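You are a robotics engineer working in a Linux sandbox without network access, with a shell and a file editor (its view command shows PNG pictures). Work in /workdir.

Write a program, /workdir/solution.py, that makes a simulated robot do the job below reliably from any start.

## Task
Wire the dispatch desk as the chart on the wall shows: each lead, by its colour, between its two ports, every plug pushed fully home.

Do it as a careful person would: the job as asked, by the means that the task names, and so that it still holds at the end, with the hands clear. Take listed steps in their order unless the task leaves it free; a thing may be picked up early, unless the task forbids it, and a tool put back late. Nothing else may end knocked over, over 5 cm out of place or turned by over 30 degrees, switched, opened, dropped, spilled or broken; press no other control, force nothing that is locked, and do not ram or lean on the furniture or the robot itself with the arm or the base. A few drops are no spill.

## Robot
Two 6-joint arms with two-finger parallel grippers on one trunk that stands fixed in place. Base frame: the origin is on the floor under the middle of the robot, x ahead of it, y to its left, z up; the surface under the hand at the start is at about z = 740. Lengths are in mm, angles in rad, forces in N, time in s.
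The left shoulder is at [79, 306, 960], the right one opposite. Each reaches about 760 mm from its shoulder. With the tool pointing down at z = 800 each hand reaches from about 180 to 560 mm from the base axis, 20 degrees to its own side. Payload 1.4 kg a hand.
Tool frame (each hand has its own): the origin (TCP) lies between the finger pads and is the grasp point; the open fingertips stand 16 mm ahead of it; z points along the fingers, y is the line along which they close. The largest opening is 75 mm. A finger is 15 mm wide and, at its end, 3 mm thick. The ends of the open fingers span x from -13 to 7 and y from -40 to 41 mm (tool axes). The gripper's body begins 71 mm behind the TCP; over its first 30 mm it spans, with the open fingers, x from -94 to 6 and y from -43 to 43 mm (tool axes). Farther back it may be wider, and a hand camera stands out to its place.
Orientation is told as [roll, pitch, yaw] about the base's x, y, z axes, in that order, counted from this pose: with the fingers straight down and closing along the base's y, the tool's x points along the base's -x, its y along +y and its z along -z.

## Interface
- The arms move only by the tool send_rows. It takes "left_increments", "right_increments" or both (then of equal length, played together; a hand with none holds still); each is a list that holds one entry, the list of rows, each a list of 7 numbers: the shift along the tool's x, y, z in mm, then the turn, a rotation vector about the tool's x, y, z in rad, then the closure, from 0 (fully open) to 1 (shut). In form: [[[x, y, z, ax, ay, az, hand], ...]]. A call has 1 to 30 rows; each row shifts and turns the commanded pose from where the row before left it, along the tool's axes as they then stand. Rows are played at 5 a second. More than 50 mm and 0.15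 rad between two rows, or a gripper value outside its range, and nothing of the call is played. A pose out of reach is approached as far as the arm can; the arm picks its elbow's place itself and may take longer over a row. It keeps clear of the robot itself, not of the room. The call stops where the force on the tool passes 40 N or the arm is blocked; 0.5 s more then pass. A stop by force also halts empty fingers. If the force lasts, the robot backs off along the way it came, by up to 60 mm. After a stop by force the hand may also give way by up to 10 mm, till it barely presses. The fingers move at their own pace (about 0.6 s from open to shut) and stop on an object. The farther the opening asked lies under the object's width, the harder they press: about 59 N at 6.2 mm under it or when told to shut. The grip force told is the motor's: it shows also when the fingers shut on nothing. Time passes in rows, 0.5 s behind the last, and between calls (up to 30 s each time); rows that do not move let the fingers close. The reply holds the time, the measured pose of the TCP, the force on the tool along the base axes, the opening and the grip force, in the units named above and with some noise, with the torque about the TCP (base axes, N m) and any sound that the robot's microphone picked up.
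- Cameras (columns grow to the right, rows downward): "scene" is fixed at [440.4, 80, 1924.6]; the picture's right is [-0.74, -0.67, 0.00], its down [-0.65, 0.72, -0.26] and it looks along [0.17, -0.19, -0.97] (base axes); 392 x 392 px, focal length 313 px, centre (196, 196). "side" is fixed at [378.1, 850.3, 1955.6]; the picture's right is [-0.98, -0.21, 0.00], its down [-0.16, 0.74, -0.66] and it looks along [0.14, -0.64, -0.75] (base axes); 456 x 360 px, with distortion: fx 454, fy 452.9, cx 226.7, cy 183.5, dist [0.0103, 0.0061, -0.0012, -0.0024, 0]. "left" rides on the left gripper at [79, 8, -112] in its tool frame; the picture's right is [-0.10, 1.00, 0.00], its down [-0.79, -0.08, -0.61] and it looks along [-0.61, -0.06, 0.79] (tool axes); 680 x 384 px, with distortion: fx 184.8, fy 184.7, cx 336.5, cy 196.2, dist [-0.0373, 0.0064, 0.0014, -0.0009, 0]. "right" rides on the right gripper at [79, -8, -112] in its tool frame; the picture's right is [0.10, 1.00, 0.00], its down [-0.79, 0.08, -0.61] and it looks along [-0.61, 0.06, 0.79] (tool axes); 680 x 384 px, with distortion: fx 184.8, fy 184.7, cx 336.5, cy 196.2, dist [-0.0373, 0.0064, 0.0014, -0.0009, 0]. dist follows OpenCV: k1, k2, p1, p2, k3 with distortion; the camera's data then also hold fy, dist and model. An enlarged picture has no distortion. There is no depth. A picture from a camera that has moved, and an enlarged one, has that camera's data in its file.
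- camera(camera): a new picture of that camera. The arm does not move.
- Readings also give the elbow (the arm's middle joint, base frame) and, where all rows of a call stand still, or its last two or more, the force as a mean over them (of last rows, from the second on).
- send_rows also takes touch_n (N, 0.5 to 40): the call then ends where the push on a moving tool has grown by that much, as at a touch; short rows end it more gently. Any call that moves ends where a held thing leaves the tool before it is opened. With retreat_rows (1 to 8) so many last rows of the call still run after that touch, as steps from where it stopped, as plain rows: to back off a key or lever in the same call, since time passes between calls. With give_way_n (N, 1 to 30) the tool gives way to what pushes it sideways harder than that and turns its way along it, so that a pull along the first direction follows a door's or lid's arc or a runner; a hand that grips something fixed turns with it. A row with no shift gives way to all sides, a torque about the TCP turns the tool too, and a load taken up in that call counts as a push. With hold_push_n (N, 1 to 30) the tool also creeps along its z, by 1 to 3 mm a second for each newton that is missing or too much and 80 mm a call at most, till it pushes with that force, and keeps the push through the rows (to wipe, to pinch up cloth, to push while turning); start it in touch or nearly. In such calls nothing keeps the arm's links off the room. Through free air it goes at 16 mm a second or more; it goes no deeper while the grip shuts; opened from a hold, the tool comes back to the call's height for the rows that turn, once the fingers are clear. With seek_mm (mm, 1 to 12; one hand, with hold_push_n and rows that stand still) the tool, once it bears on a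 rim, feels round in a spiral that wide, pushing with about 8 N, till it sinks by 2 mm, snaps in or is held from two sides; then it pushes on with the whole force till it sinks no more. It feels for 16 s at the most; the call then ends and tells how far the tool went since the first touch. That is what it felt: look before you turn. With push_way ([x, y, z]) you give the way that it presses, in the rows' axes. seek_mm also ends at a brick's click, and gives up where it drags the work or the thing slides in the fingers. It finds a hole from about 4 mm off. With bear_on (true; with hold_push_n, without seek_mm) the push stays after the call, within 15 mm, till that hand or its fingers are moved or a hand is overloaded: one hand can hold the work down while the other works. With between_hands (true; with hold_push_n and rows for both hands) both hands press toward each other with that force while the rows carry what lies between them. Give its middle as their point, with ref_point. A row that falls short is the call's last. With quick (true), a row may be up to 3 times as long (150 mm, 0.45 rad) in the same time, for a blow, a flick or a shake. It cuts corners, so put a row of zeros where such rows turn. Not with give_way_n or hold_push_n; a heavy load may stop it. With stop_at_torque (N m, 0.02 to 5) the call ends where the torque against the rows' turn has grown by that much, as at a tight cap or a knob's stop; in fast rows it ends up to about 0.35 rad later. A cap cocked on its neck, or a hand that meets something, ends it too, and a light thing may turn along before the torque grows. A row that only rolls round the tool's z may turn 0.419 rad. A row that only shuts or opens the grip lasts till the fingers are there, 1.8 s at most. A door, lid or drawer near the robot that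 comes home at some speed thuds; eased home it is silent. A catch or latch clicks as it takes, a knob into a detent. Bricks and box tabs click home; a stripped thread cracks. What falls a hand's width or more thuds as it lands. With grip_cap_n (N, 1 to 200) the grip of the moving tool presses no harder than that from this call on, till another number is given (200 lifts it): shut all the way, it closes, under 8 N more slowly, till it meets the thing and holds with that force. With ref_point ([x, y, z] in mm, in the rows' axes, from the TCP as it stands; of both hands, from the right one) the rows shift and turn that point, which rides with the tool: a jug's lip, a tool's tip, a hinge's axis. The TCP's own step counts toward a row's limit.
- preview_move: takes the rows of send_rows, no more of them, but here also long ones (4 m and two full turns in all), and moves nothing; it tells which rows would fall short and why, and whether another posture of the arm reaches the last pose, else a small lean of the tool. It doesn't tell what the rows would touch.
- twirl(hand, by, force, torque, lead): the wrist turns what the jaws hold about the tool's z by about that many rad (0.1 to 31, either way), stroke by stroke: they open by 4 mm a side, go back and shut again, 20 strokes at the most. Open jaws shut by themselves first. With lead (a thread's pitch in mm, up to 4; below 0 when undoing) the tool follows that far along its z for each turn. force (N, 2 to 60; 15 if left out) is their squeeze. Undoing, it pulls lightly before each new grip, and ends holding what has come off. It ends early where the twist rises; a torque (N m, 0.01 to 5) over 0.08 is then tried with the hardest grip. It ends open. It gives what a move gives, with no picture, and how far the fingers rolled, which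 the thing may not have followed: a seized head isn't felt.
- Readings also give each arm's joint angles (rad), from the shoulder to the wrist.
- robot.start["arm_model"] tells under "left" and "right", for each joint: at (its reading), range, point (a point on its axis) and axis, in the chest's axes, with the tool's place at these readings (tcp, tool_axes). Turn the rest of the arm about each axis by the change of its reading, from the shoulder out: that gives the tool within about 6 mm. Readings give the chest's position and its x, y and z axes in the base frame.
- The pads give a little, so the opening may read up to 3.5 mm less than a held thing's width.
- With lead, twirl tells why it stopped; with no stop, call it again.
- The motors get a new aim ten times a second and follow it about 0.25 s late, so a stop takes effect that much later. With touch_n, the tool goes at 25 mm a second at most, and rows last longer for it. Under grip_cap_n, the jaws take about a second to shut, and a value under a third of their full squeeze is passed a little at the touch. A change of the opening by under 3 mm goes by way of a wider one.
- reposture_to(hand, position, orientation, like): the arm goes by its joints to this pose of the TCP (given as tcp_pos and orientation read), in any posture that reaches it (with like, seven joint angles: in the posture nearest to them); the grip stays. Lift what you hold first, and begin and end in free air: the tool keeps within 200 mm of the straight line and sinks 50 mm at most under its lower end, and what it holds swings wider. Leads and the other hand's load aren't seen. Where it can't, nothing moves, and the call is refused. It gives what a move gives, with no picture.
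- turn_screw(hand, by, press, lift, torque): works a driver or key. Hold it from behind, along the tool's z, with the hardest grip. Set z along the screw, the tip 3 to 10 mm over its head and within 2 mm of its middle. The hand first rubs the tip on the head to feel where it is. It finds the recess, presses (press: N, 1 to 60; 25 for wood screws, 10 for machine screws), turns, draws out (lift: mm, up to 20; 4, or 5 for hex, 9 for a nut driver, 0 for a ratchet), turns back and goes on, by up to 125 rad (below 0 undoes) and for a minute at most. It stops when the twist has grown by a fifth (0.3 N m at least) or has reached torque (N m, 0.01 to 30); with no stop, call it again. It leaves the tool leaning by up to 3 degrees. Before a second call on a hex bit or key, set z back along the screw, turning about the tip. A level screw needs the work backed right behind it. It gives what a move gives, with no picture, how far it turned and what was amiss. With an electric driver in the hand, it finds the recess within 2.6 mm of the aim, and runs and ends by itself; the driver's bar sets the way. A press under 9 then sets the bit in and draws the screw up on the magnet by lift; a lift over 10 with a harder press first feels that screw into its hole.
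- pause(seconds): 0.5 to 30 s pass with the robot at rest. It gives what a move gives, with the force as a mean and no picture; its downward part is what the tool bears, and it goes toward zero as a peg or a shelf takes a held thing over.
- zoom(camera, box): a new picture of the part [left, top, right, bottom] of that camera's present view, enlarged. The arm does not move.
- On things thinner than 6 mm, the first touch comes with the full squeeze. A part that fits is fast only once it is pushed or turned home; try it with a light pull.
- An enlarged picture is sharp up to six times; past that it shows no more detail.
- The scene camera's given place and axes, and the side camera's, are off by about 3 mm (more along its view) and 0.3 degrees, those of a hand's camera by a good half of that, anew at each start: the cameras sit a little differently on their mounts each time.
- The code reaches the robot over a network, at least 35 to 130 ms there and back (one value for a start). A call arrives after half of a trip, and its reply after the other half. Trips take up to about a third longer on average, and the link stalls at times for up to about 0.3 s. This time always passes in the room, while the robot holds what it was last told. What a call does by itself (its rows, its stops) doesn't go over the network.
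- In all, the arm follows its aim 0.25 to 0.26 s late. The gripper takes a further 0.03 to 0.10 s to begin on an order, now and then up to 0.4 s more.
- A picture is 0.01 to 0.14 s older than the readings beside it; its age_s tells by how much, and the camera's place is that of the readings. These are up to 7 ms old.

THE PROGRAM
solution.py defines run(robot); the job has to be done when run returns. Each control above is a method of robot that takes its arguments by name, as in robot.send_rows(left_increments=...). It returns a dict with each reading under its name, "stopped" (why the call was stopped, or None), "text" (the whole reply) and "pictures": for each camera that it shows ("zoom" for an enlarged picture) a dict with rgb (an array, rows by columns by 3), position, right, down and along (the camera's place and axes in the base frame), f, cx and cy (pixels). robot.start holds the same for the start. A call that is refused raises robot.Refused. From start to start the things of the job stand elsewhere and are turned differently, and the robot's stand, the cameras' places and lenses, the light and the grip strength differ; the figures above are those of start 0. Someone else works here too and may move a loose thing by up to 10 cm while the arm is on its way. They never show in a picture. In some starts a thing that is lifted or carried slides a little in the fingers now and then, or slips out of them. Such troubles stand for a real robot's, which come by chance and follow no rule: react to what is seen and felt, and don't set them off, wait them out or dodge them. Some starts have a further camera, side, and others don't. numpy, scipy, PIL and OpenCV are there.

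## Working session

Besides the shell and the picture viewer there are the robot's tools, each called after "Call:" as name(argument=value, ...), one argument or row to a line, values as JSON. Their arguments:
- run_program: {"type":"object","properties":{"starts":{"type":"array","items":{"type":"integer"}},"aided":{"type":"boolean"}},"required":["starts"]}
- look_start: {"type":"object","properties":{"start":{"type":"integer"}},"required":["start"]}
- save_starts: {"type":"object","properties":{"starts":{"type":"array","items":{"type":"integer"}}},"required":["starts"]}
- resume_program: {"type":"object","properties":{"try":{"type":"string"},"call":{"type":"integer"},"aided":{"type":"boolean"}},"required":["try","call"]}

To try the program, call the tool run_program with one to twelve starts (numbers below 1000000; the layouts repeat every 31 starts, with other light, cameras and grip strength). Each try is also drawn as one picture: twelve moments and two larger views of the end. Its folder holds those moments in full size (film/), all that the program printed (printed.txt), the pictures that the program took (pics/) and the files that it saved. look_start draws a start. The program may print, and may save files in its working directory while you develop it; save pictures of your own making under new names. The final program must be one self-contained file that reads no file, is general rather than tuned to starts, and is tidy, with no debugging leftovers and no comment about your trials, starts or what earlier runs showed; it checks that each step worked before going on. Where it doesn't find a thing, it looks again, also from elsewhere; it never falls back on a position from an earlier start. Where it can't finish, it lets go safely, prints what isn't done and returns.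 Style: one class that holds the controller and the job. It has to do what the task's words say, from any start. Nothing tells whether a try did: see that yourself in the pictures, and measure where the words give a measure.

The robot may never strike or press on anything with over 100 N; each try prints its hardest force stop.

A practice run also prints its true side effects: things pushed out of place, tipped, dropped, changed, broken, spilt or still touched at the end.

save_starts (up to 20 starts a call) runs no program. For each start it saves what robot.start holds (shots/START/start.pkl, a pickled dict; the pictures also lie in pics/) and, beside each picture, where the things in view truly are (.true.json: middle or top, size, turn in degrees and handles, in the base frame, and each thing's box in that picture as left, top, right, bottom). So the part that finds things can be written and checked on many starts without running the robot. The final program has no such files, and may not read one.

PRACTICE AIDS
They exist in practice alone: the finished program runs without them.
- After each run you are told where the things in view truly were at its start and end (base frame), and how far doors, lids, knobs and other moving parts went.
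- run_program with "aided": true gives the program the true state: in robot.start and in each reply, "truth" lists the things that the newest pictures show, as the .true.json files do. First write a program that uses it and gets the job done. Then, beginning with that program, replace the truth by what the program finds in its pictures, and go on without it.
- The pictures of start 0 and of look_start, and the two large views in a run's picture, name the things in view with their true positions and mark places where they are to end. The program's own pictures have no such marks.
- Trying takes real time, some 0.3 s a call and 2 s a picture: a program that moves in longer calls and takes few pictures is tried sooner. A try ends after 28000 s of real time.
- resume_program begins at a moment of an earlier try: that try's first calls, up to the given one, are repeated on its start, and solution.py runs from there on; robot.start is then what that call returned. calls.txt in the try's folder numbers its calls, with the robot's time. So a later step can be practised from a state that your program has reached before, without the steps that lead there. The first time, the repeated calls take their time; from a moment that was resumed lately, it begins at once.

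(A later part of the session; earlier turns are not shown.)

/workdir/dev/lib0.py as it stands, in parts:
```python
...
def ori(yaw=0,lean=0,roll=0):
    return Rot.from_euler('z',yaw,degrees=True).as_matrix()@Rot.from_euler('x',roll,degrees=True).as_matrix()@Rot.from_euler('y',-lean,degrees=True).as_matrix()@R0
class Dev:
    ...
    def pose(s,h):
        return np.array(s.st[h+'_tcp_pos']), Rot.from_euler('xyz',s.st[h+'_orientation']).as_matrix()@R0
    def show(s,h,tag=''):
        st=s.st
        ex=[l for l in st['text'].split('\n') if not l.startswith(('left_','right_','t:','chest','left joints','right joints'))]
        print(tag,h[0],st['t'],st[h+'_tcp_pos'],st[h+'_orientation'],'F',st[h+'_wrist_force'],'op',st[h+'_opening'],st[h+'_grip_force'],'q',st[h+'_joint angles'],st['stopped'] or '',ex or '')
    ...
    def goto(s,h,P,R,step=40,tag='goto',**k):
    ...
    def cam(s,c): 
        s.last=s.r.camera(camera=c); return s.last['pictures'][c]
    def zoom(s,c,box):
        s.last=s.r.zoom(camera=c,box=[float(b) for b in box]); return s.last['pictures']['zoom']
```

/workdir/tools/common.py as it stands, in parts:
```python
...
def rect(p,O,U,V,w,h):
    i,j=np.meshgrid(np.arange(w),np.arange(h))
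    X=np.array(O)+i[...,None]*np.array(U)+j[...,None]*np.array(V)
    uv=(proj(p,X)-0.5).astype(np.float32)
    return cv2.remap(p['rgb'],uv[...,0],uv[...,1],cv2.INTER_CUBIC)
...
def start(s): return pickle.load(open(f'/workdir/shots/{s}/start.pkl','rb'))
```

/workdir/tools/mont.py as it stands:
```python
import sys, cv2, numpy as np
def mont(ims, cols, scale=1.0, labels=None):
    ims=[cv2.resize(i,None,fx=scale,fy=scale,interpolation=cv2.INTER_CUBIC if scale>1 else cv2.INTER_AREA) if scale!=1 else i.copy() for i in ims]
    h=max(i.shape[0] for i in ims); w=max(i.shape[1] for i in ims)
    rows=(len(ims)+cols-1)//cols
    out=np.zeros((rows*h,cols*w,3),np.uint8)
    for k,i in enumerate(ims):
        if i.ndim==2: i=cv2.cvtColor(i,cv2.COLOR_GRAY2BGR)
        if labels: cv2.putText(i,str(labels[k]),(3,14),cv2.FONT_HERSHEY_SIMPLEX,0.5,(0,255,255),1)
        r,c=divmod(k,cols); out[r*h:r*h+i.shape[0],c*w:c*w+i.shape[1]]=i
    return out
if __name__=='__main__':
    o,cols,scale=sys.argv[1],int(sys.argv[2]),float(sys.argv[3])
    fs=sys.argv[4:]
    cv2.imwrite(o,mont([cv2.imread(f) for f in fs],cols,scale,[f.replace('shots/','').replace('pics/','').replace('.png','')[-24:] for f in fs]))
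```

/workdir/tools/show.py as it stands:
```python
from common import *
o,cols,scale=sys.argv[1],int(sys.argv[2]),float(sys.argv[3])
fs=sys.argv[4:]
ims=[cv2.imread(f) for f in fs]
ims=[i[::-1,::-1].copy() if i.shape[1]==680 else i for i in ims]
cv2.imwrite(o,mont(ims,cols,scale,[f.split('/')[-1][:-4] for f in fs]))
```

View /workdir/view/a.png

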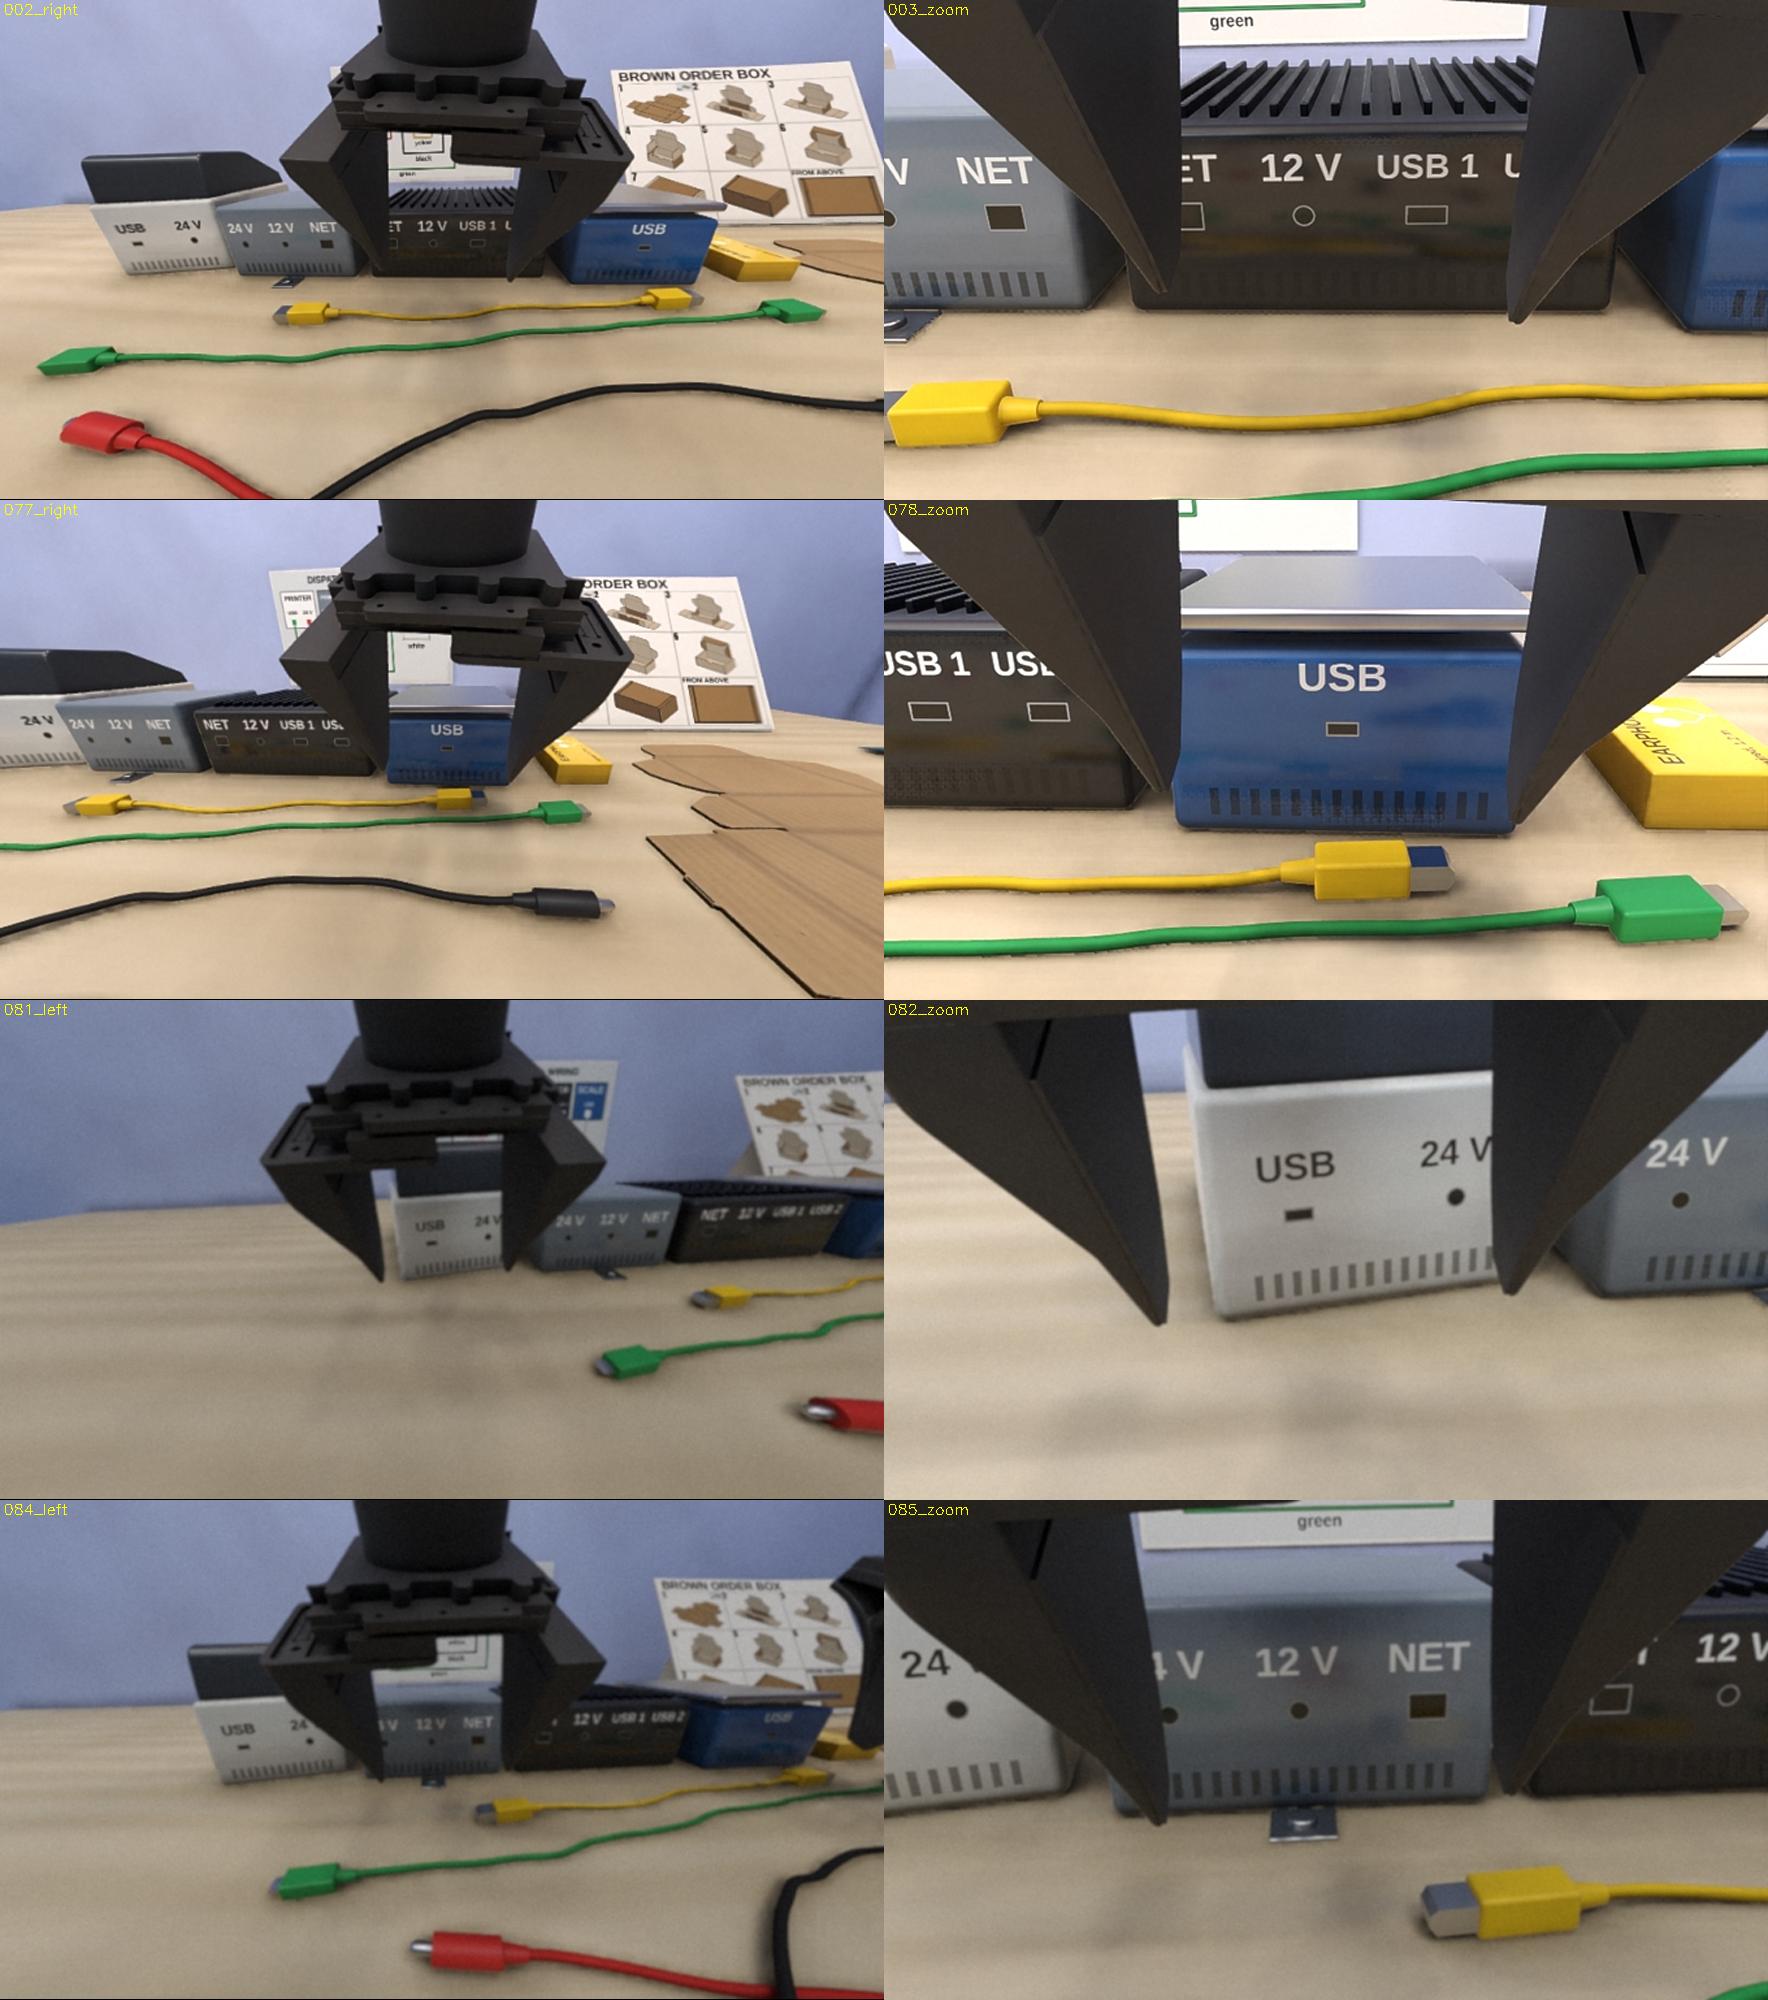

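View /workdir/view/b.png

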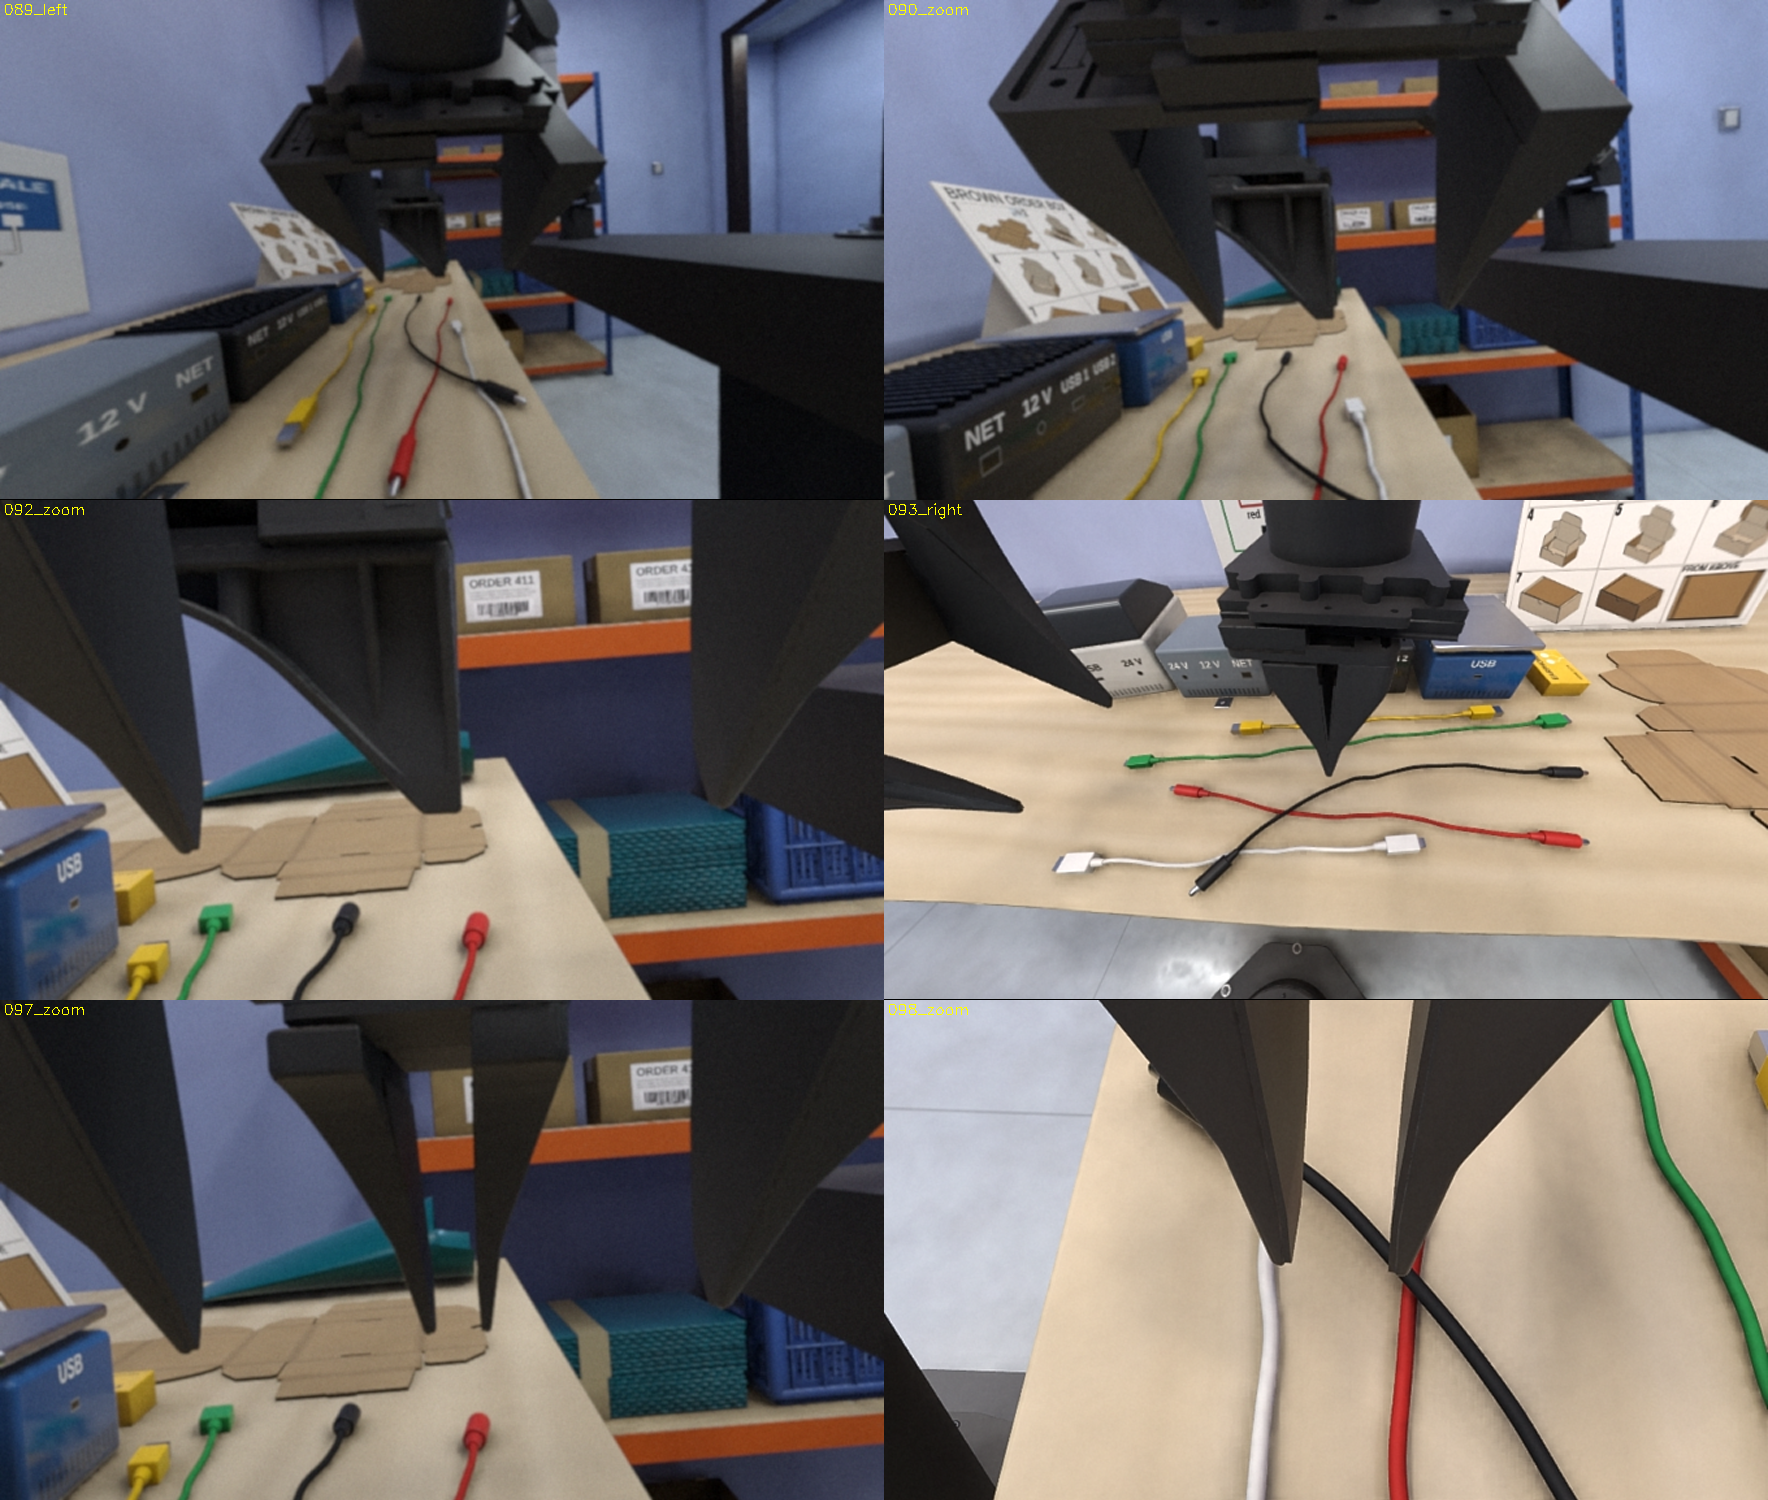

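```bash
cd /workdir
cat >> dev/lib0.py <<'E'

class Kin:
    def __init__(s,m,chest):
        keep=[0,1,3,4,5,6]
        s.at=np.array(m['at'])[keep]; s.range=np.array(m['range'])[keep]
        s.pt=np.array(m['point'])[keep]+chest; s.ax=np.array(m['axis'])[keep]; s.ax/=np.linalg.norm(s.ax,axis=1)[:,None]
        s.tcp=np.array(m['tcp'])+chest; s.R=Rot.from_matrix(np.array(m['tool_axes']).T).as_matrix()
    def fk(s,q):
        R=np.eye(3); t=np.zeros(3); A=[];P=[]
        for a,p,d in zip(s.ax,s.pt,q-s.at):
            A.append(R@a); P.append(R@p+t)
            r=cv2.Rodrigues(a*d)[0]; t=t+R@(p-r@p); R=R@r
        return R@s.tcp+t,R@s.R,np.array(A),np.array(P)
    def ik(s,P,R,q=None):
        q=s.at.copy() if q is None else q.copy()
        for i in range(60):
            p,r,A,Q=s.fk(q)
            e=np.r_[(P-p)/200,Rot.from_matrix(R@r.T).as_rotvec()]
            if np.abs(e).max()<1e-4: return q
            J=np.r_[np.cross(A,p-Q).T/200,A.T]
            dq=np.linalg.solve(J.T@J+1e-4*np.eye(6),J.T@e)
            q=np.clip(q+dq*min(1,0.3/np.abs(dq).max()),s.range[:,0]+0.08,s.range[:,1]-0.08)
        return None
def proj(p,X):
    d=np.asarray(X,float)-p['position']
    z=d@p['along']; x=d@p['right']/z; y=d@p['down']/z
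    if 'dist' in p:
        k1,k2,p1,p2,k3=p['dist']; r2=x*x+y*y
        g=1+k1*r2+k2*r2*r2+k3*r2**3
        x,y=x*g+2*p1*x*y+p2*(r2+2*x*x), y*g+p1*(r2+2*y*y)+2*p2*x*y
    return np.stack([p['cx']+p['f']*x,p['cy']+p.get('fy',p['f'])*y],-1)
def boxat(uv,k,W=680,H=384):
    w,h=W/k/2,H/k/2
    u=np.clip(uv[0],w,W-w); v=np.clip(uv[1],h,H-h)
    return [u-w,v-h,u+w,v+h]
E
cat dev/lib0.py > solution.py; cat >> solution.py <<'E'
import pickle
def run(robot):
    d=Dev(robot); h='right'; log=[]
    K=Kin(robot.start['arm_model'][h],np.array([0,0,960.]))
    d.goto('left',[250,480,1000],ori(20,0))
    rng=np.random.default_rng(1)
    T={'scale':([505,-320,778],0),'computer':([520,-150,778],0),'power':([520,20,778],0),'printer':([515,165,778],10)}
    def view(name,off,yaw,lean,k):
        c,y0=T[name]; P=np.array(c)+off; R=ori(yaw,lean)
        q=K.ik(P,R)
        if q is None or q[2]<0.5: print('skip',name,off); return
        d.goto(h,P,R)
        p=d.cam(h); log.append((name,d.st,p))
        uv=proj(p,c); z=(np.array(c)-p['position'])@p['along']
        kk=float(np.clip(680/(185*k/z),1.5,6))
        log.append((name,d.st,d.zoom(h,boxat(uv,kk))))
        print([t for t in d.last['truth'] if 'plug' not in t['name'] and 'lead' not in t['name']])
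    for name in T:
        w=230 if name=='computer' else 180
        if name!='printer':
            view(name,[-60,0,60],0,35,w)
            view(name,[-50,0,45],0,50,w)
            view(name,[-130,-40,40],-15,45,w+20)
            view(name,[-130,40,40],15,45,w+20)
            view(name,[-90,-70,70],35,35,w)
            view(name,[-90,70,70],-35,35,w)
            view(name,[-200,0,40],0,35,w)
            view(name,[-100,0,130],0,20,w)
        else:
            view(name,[-90,-90,70],35,40,w)
            view(name,[-130,-40,60],20,45,w)
            view(name,[-200,-30,30],10,40,w)
            view(name,[-230,40,30],-10,35,w)
            view(name,[-170,-170,30],45,35,w)
            view(name,[-150,-30,130],10,20,w)
            view(name,[-170,-30,30],10,40,w)
    pickle.dump(log,open('log.pkl','wb'))
E
```

```text
(no output)
```

Call:
run_program(
  starts=[0],
  aided=true,
)

```text
start 0: the program ran to its end; ended at 50 s after 85 calls; force stops 0; side effects: none; picture: runs/005_start0/film.png
truly, at the start (base frame, mm): white lead middle [298.0, -57.0, 743.0]; white plug middle [285.0, 87.0, 745.0], turned 5.0 degrees; white plug middle [311.0, -201.0, 745.0], turned -175.0 degrees; red lead middle [338.0, -163.0, 743.0]; red plug middle [360.0, 12.0, 746.0], turned -7.0 degrees; red plug middle [317.0, -337.0, 746.0], turned 173.0 degrees; yellow lead middle [463.0, -180.0, 743.0]; yellow plug middle [452.0, -33.0, 746.0], turned 4.0 degrees; yellow plug middle [475.0, -327.0, 746.0], turned -176.0 degrees; black lead middle [371.0, -199.0, 744.0]; black plug middle [284.0, -44.0, 746.0], turned 50.0 degrees; black plug middle [385.0, -379.0, 746.0], turned 177.0 degrees; green lead middle [430.0, -157.0, 742.0]; green plug middle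 [399.0, 90.0, 745.0], turned 7.0 degrees; green plug middle [460.0, -406.0, 745.0], turned -173.0 degrees; brown order box left inner wall middle [395.0, -480.0, 741.0], turned to -0.0 degrees (shut 90.0, open 0.0)
truly, at the end (base frame, mm): white lead middle [298.0, -57.0, 743.0]; white plug middle [285.0, 87.0, 745.0], turned 5.0 degrees; white plug middle [311.0, -201.0, 745.0], turned -175.0 degrees; red lead middle [338.0, -163.0, 743.0]; red plug middle [360.0, 12.0, 746.0], turned -7.0 degrees; red plug middle [317.0, -337.0, 746.0], turned 173.0 degrees; yellow lead middle [463.0, -180.0, 743.0]; yellow plug middle [452.0, -33.0, 746.0], turned 4.0 degrees; yellow plug middle [475.0, -327.0, 746.0], turned -176.0 degrees; black lead middle [371.0, -199.0, 744.0]; black plug middle [284.0, -44.0, 746.0], turned 50.0 degrees; black plug middle [385.0, -379.0, 746.0], turned 177.0 degrees; green lead middle [430.0, -157.0, 742.0]; green plug middle [399.0, 90.0, 745.0], turned 7.0 degrees; green plug middle [460.0, -406.0, 745.0], turned -173.0 degrees; thermal printer middle [617.0, 195.0, 808.0], turned -79.0 degrees
truly, parts that move: brown order box left inner wall turns from 90 (shut) to 0 (open) degrees: -0 at the start, -0 to -0 on the way, -0 at the end
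me': 'small computer', 'centre': [595.0, -150.0, 776.0], 'size': [180.0, 150.0, 72.0], 'yaw': -90.0, 'tilt': 0, 'foot_top_z': [740.0, 812.0]}]
skip power [-90, 70, 70]
goto[320.  20. 818.] r 39.5 [320.6, 22.2, 822.2] [0.014, -0.616, 0.005] F [-1.2, -4.1, -0.1] op 75.1 0.0 q [1.011, 0.478, 0.0, 1.93, 0.356, 2.072, 0.902]  
[{'name': 'small computer', 'centre': [595.0, -150.0, 776.0], 'size': [180.0, 150.0, 72.0], 'yaw': -90.0, 'tilt': 0, 'foot_top_z': [740.0, 812.0]}]
goto[420.  20. 908.] r 41.1 [420.4, 19.1, 910.1] [-0.002, -0.352, -0.007] F [0.9, 2.1, 0.4] op 75.1 0.1 q [0.749, 0.742, 0.0, 1.075, 1.065, 1.81, 0.724]  
[{'name': 'thermal printer', 'centre': [617.0, 195.0, 808.0], 'size': [125.0, 180.0, 136.0], 'yaw': -79.0, 'tilt': 0, 'foot_top_z': [740.0, 876.0]}]
goto[425.  75. 848.] r 43.2 [425.4, 73.8, 845.8] [0.004, -0.691, 0.606] F [1.1, 1.4, -0.1] op 75.1 0.1 q [0.826, 0.648, 0.0, 1.62, 0.195, 1.709, 0.171]  
[{'name': 'thermal printer', 'centre': [617.0, 195.0, 808.0], 'size': [125.0, 180.0, 136.0], 'yaw': -79.0, 'tilt': 0, 'foot_top_z': [740.0, 876.0]}]
goto[385. 125. 838.] r 44.4 [383.4, 124.6, 837.9] [-0.007, -0.787, 0.365] F [-1.5, -4.5, 0.2] op 75.1 0.0 q [1.021, 0.712, 0.0, 1.573, 0.188, 2.023, 0.499]  
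[{'name': 'thermal printer', 'centre': [617.0, 195.0, 808.0], 'size': [125.0, 180.0, 136.0], 'yaw': -79.0, 'tilt': 0, 'foot_top_z': [740.0, 876.0]}]
goto[315. 135. 808.] r 45.6 [322.9, 134.4, 812.3] [0.007, -0.712, 0.169] F [0.2, -3.7, -0.4] op 75.1 0.1 q [1.148, 0.773, 0.0, 1.513, 0.4, 2.14, 0.841]  ["right hand out of reach, approached as far as the arm can: row 2 (row 2: the arm would meet the robot's body; short by 4.0 mm and 0.017 rad)"]
[{'name': 'thermal printer', 'centre': [617.0, 195.0, 808.0], 'size': [125.0, 180.0, 136.0], 'yaw': -79.0, 'tilt': 0, 'foot_top_z': [740.0, 876.0]}]
skip printer [-230, 40, 30]
goto[345.  -5. 808.] r 47.5 [341.7, -3.7, 803.0] [0.004, -0.597, 0.782] F [2.4, 3.1, -2.4] op 75.1 0.1 q [0.813, 0.421, 0.0, 2.154, -0.03, 1.587, 0.026]  
[{'name': 'small computer', 'centre': [595.0, -150.0, 776.0], 'size': [180.0, 150.0, 72.0], 'yaw': -90.0, 'tilt': 0, 'foot_top_z': [740.0, 812.0]}]
skip printer [-150, -30, 130]
goto[345. 135. 808.] r 49.4 [343.9, 133.2, 811.3] [0.012, -0.705, 0.175] F [-1.2, -4.6, 0.3] op 75.1 0.0 q [1.103, 0.796, 0.0, 1.478, 0.386, 2.107, 0.789]  
[{'name': 'thermal printer', 'centre': [617.0, 195.0, 808.0], 'size': [125.0, 180.0, 136.0], 'yaw': -79.0, 'tilt': 0, 'foot_top_z': [740.0, 876.0]}]
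```

```bash
cd /workdir; ls runs/005_start0; grep -n "reach\|skip" runs/005_start0/printed.txt | cut -c1-60; cat > tools/t2.py <<'E'
from common import *
log=pickle.load(open('runs/005_start0/log.pkl','rb'))
D={'scale':([505,-318.6],-1),'computer':([520,-150],0),'power':([520,20],0),'printer':([617-90*np.cos(.192),195-90*np.sin(.192)],11)}
ims=[];lab=[]
for i,(n,st,p) in enumerate(log):
    if 'dist' in p: continue
    c,y=D[n]; y=np.radians(y); U=np.array([np.sin(y),-np.cos(y),0]); s=0.5
    ims.append(rect(p,np.array([*c,840])-U*110,U*s,[0,0,-s],440,240)[:,:,::-1]); lab.append(i)
cv2.imwrite('view/a.png',mont(ims,4,1,lab))
E
python3 tools/t2.py
```

```text
calls.txt
film
film.png
log.pkl
pics
printed.txt
solution.py
14:goto[ 305. -320.  818.] r 13.9 [310.3, -316.4, 819.7] [0.
44:skip power [-90, 70, 70]
53:goto[315. 135. 808.] r 45.6 [322.9, 134.4, 812.3] [0.007,
55:skip printer [-230, 40, 30]
58:skip printer [-150, -30, 130]
```

View /workdir/view/a.png

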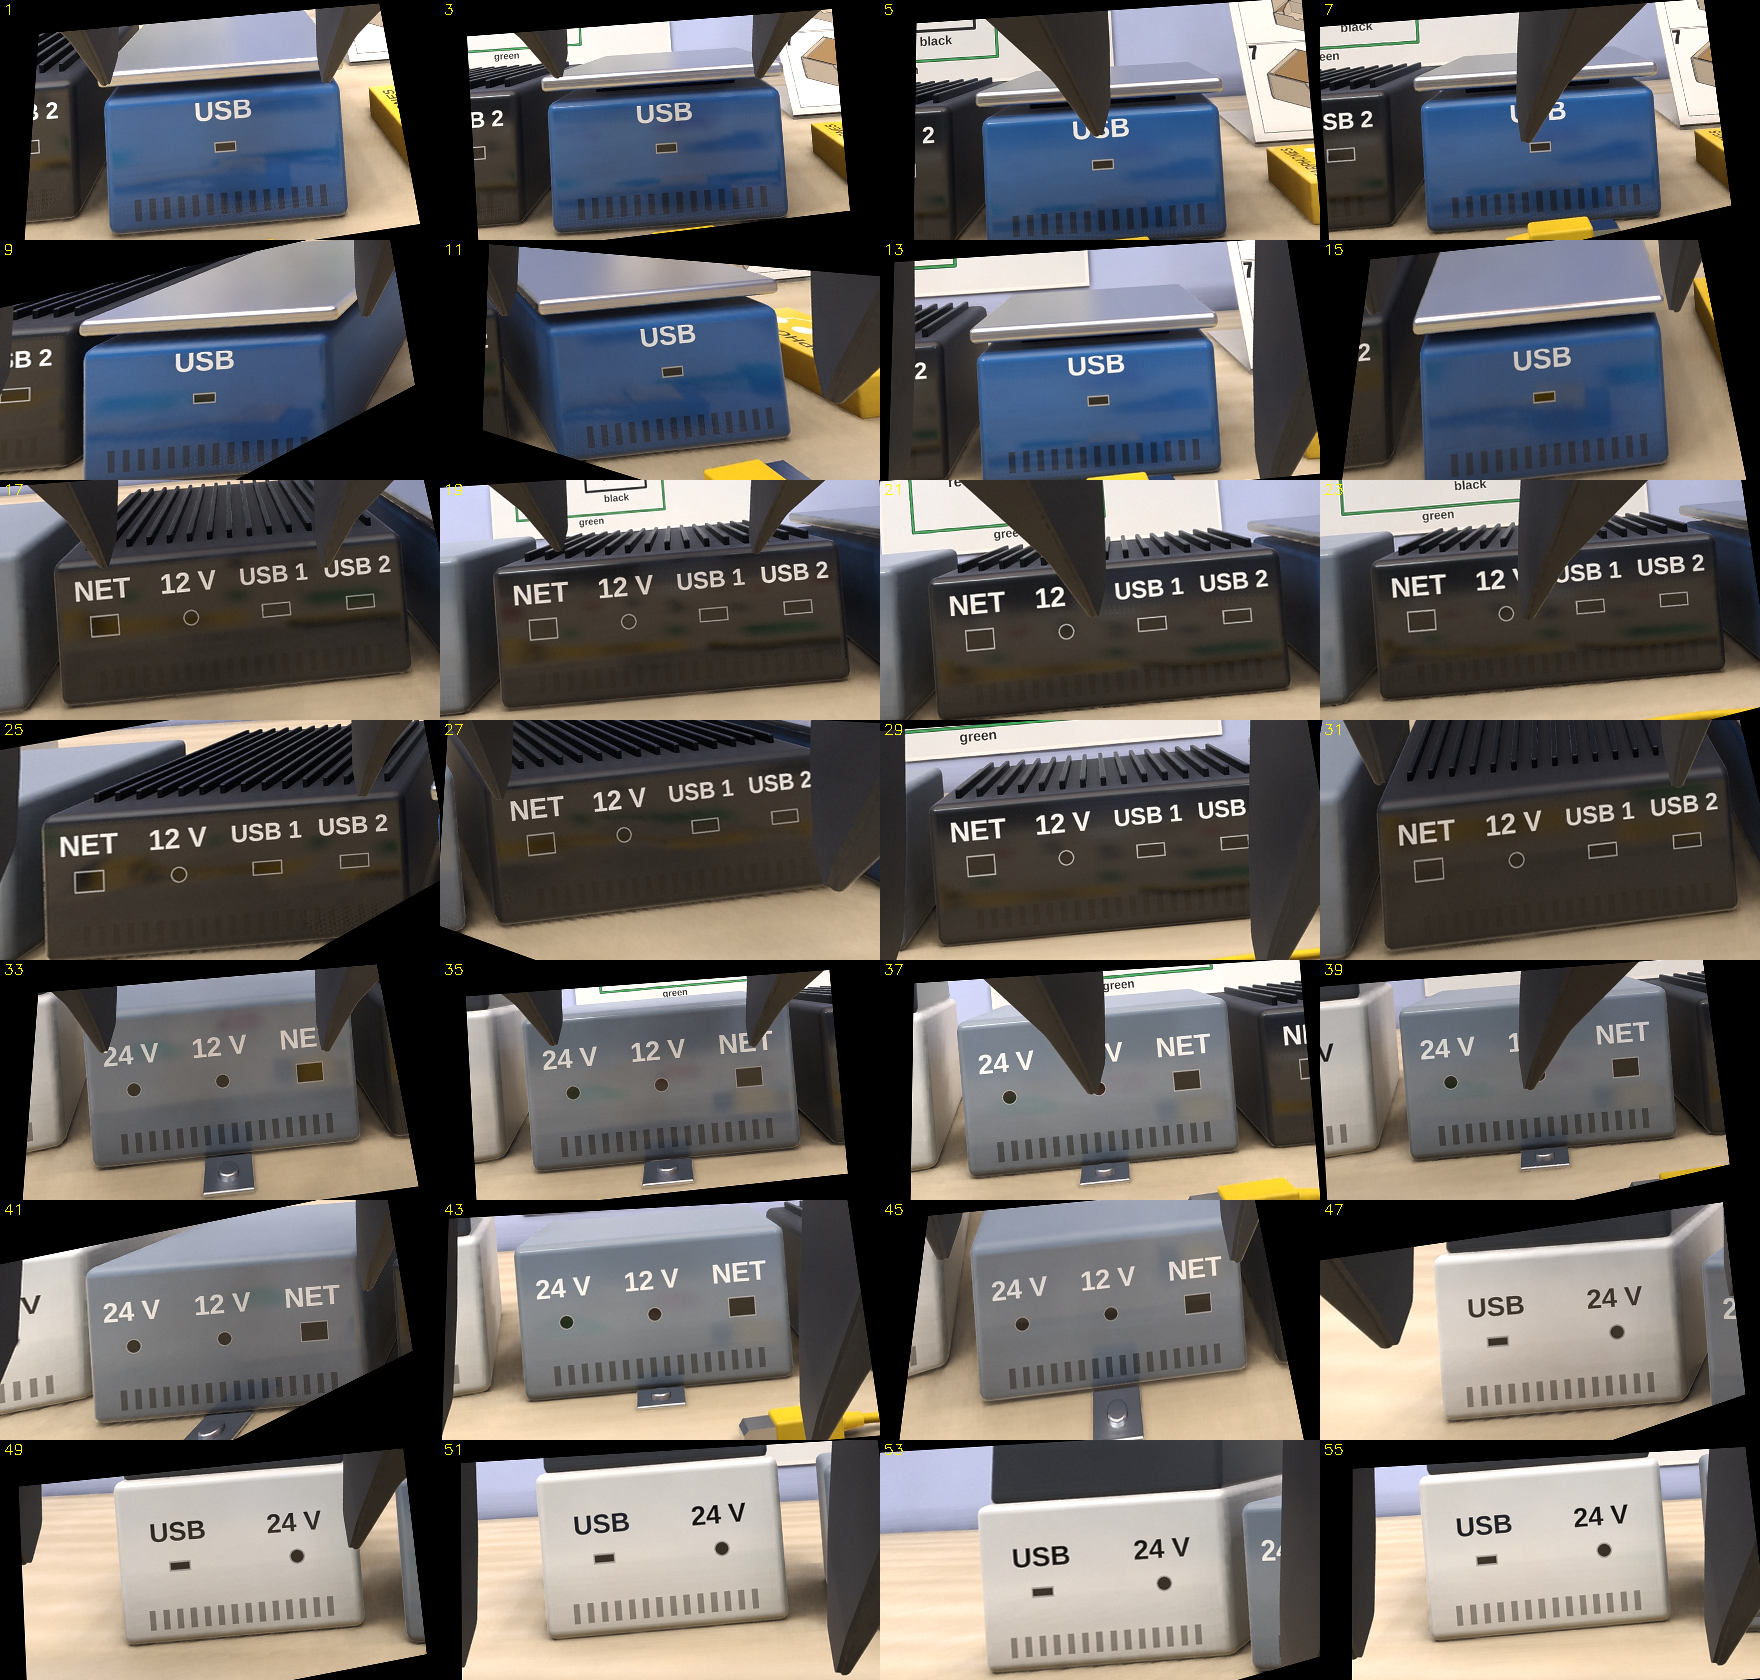

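```bash
cd /workdir; cat > tools/t3.py <<'E'
from common import *
from scipy.optimize import least_squares
from scipy.spatial.transform import Rotation as Rot
log=pickle.load(open('runs/005_start0/log.pkl','rb'))
D={'scale':([505,-318.6],-1),'computer':([520,-150],0),'power':([520,20],0),'printer':([617-90*np.cos(.192),195-90*np.sin(.192)],11)}
REF={'scale':(3,[(548-440,98),(778-440,85),(788-440,214),(554-440,230)],120,66,[1,3,9,11,13,15]),
'computer':(19,[(495-440,568-480),(840-440,542-480),(850-440,677-480),(502-440,708-480)],180,68,[17,19,25,27,31]),
'power':(43,[(515-880,1252-1200),(783-880,1232-1200),(792-880,1378-1200),(528-880,1402-1200)],140,76,[33,35,41,43,45]),
'printer':(51,[(537-440,1473-1440),(778-440,1457-1440),(789-440,1618-1440),(548-440,1640-1440)],125,84,[47,49,51,53,55])}
REF['power']=(43,[(515-440,1252-1200),(783-440,1232-1200),(792-440,1378-1200),(528-440,1402-1200)],140,76,[33,35,41,43,45])
def hp(im,s=8):
    g=im.astype(np.float32)[...,:2].mean(2); return cv2.GaussianBlur(g,(0,0),1)-cv2.GaussianBlur(g,(0,0),s)
out={};ims=[]
for n,(ri,cor,W,H,views) in REF.items():
    c,y=D[n]; y=np.radians(y); U=np.array([np.sin(y),-np.cos(y),0]); s=0.5
    O=np.array([*c,840])-U*110
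    toimg=lambda p,xy: proj(p,O+np.asarray(xy,float)[:,:1]*U*s+np.asarray(xy,float)[:,1:]*np.array([0,0,-s]))
    R={i:rect(log[i][2],O,U*s,[0,0,-s],440,280) for i in views}
    cor=np.float32(cor); obj=np.float32([[-W/2,H],[W/2,H],[W/2,0],[-W/2,0]])
    Hm=cv2.getPerspectiveTransform(obj,cor)
    g=np.float32([[x,z] for x in np.linspace(-W/2+12,W/2-12,5) for z in (10,35,58)])
    gp=cv2.perspectiveTransform(g[None],Hm)[0]
    mask=np.zeros((280,440),np.uint8); cv2.fillConvexPoly(mask,np.int32(cv2.perspectiveTransform(np.float32([[[-W/2+5,H-4],[W/2-5,H-4],[W/2-5,3],[-W/2+5,3]]]),Hm)[0]),1)
    obs={}
    a=hp(R[ri])
    pts=cv2.goodFeaturesToTrack(a,150,0.01 if n!='computer' else 0.02,6,mask=mask)
    x,y_,w,h=cv2.boundingRect(mask)
    for i in views:
        b=hp(R[i]); best=(-1,)
        for sc in (0.95,1,1.05):
          for an in (-3,0,3):
            M=cv2.getRotationMatrix2D((220,140),an,sc)
            bb=cv2.warpAffine(b,M,(440,280),flags=cv2.WARP_INVERSE_MAP|cv2.INTER_LINEAR)
            r=cv2.matchTemplate(bb,(a*mask)[y_:y_+h,x:x+w],cv2.TM_CCORR); _,v,_,l=cv2.minMaxLoc(r)
            if v>best[0]: best=(v,np.r_[M,[[0,0,1]]]@np.array([[1,0,l[0]-x],[0,1,l[1]-y_],[0,0,1]]))
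        cc,Hi=cv2.findTransformECC(b,a,np.linalg.inv(best[1]).astype(np.float32),cv2.MOTION_HOMOGRAPHY,(3,200,1e-6),mask,5)
        Hi=np.linalg.inv(Hi)
        bb=cv2.warpPerspective(b,Hi,(440,280),flags=cv2.WARP_INVERSE_MAP|cv2.INTER_CUBIC)
        bb*=a[mask>0].std()/bb[mask>0].std()
        u8=lambda z:np.clip(z*1.5+128,0,255).astype(np.uint8)
        q,ok,err=cv2.calcOpticalFlowPyrLK(u8(a),u8(bb),pts,None,winSize=(17,17),maxLevel=0)
        ok=(ok[:,0]>0)&(np.linalg.norm(q-pts,axis=2)[:,0]<2)&(err[:,0]<8)
        obs[i]=(ok,toimg(log[i][2],cv2.perspectiveTransform(q.reshape(1,-1,2),Hi)[0]))
        print(n,i,round(cc,2),ok.sum(),end='; ')
    X0=cv2.perspectiveTransform(pts.reshape(1,-1,2),np.linalg.inv(Hm))[0].astype(float)
    Km=lambda p:np.array([[p['f'],0,p['cx']],[0,p['f'],p['cy']],[0,0,1]])
    x0=[]
    for i in views:
        ok,uv=obs[i]; _,r,t=cv2.solvePnP(np.c_[X0,0*X0[:,0]][ok],uv[ok],Km(log[i][2]),None); x0+=[*r[:,0],*t[:,0]]
    def res(x):
        X=x[6*len(views):].reshape(-1,2); r=[(X-X0).ravel()*0.003]
        for k,i in enumerate(views):
            ok,uv=obs[i]; Y=(np.c_[X,0*X[:,0]]@Rot.from_rotvec(x[6*k:6*k+3]).as_matrix().T+x[6*k+3:6*k+6])@Km(log[i][2]).T
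            r.append((Y[:,:2]/Y[:,2:]-uv)[ok].ravel())
        return np.concatenate(r)
    sol=least_squares(res,np.r_[x0,X0.ravel()],loss='soft_l1',f_scale=0.3,x_scale='jac',max_nfev=40); print('rms',np.median(np.abs(sol.fun)))
    tex=[];S=8
    for k,i in enumerate(views):
        Rm=Rot.from_rotvec(sol.x[6*k:6*k+3]).as_matrix(); t=sol.x[6*k+3:6*k+6]
        p=dict(log[i][2]); p['position']=-Rm.T@t; p['right'],p['down'],p['along']=Rm
        out[n,i]=p
        tex.append(rect(p,[-100,90,0],[1/S,0,0],[0,-1/S,0],200*S,96*S))
    T=np.median(tex,0).astype(np.uint8); out[n]=T; ims.append(T[:,:,::-1])
pickle.dump(out,open('dev/tex.pkl','wb'))
cv2.imwrite('view/a.png',mont(ims,2,0.6))
E
python3 tools/t3.py
```

```text
scale 1 0.87 19; scale 3 1.0 23; scale 9 0.86 18; scale 11 0.9 19; scale 13 0.79 8; scale 15 0.8 14; rms 0.03767799027158958
computer 17 0.96 58; computer 19 1.0 66; computer 25 0.97 59; computer 27 0.97 61; computer 31 0.97 60; rms 0.026136436787567163
power 33 0.87 68; power 35 0.92 65; power 41 0.94 76; power 43 1.0 83; power 45 0.98 81; rms 0.049899687068524656
printer 47 0.99 60; printer 49 0.97 60; printer 51 1.0 60; printer 53 1.0 60; printer 55 1.0 60; rms 0.028392938186044603
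```

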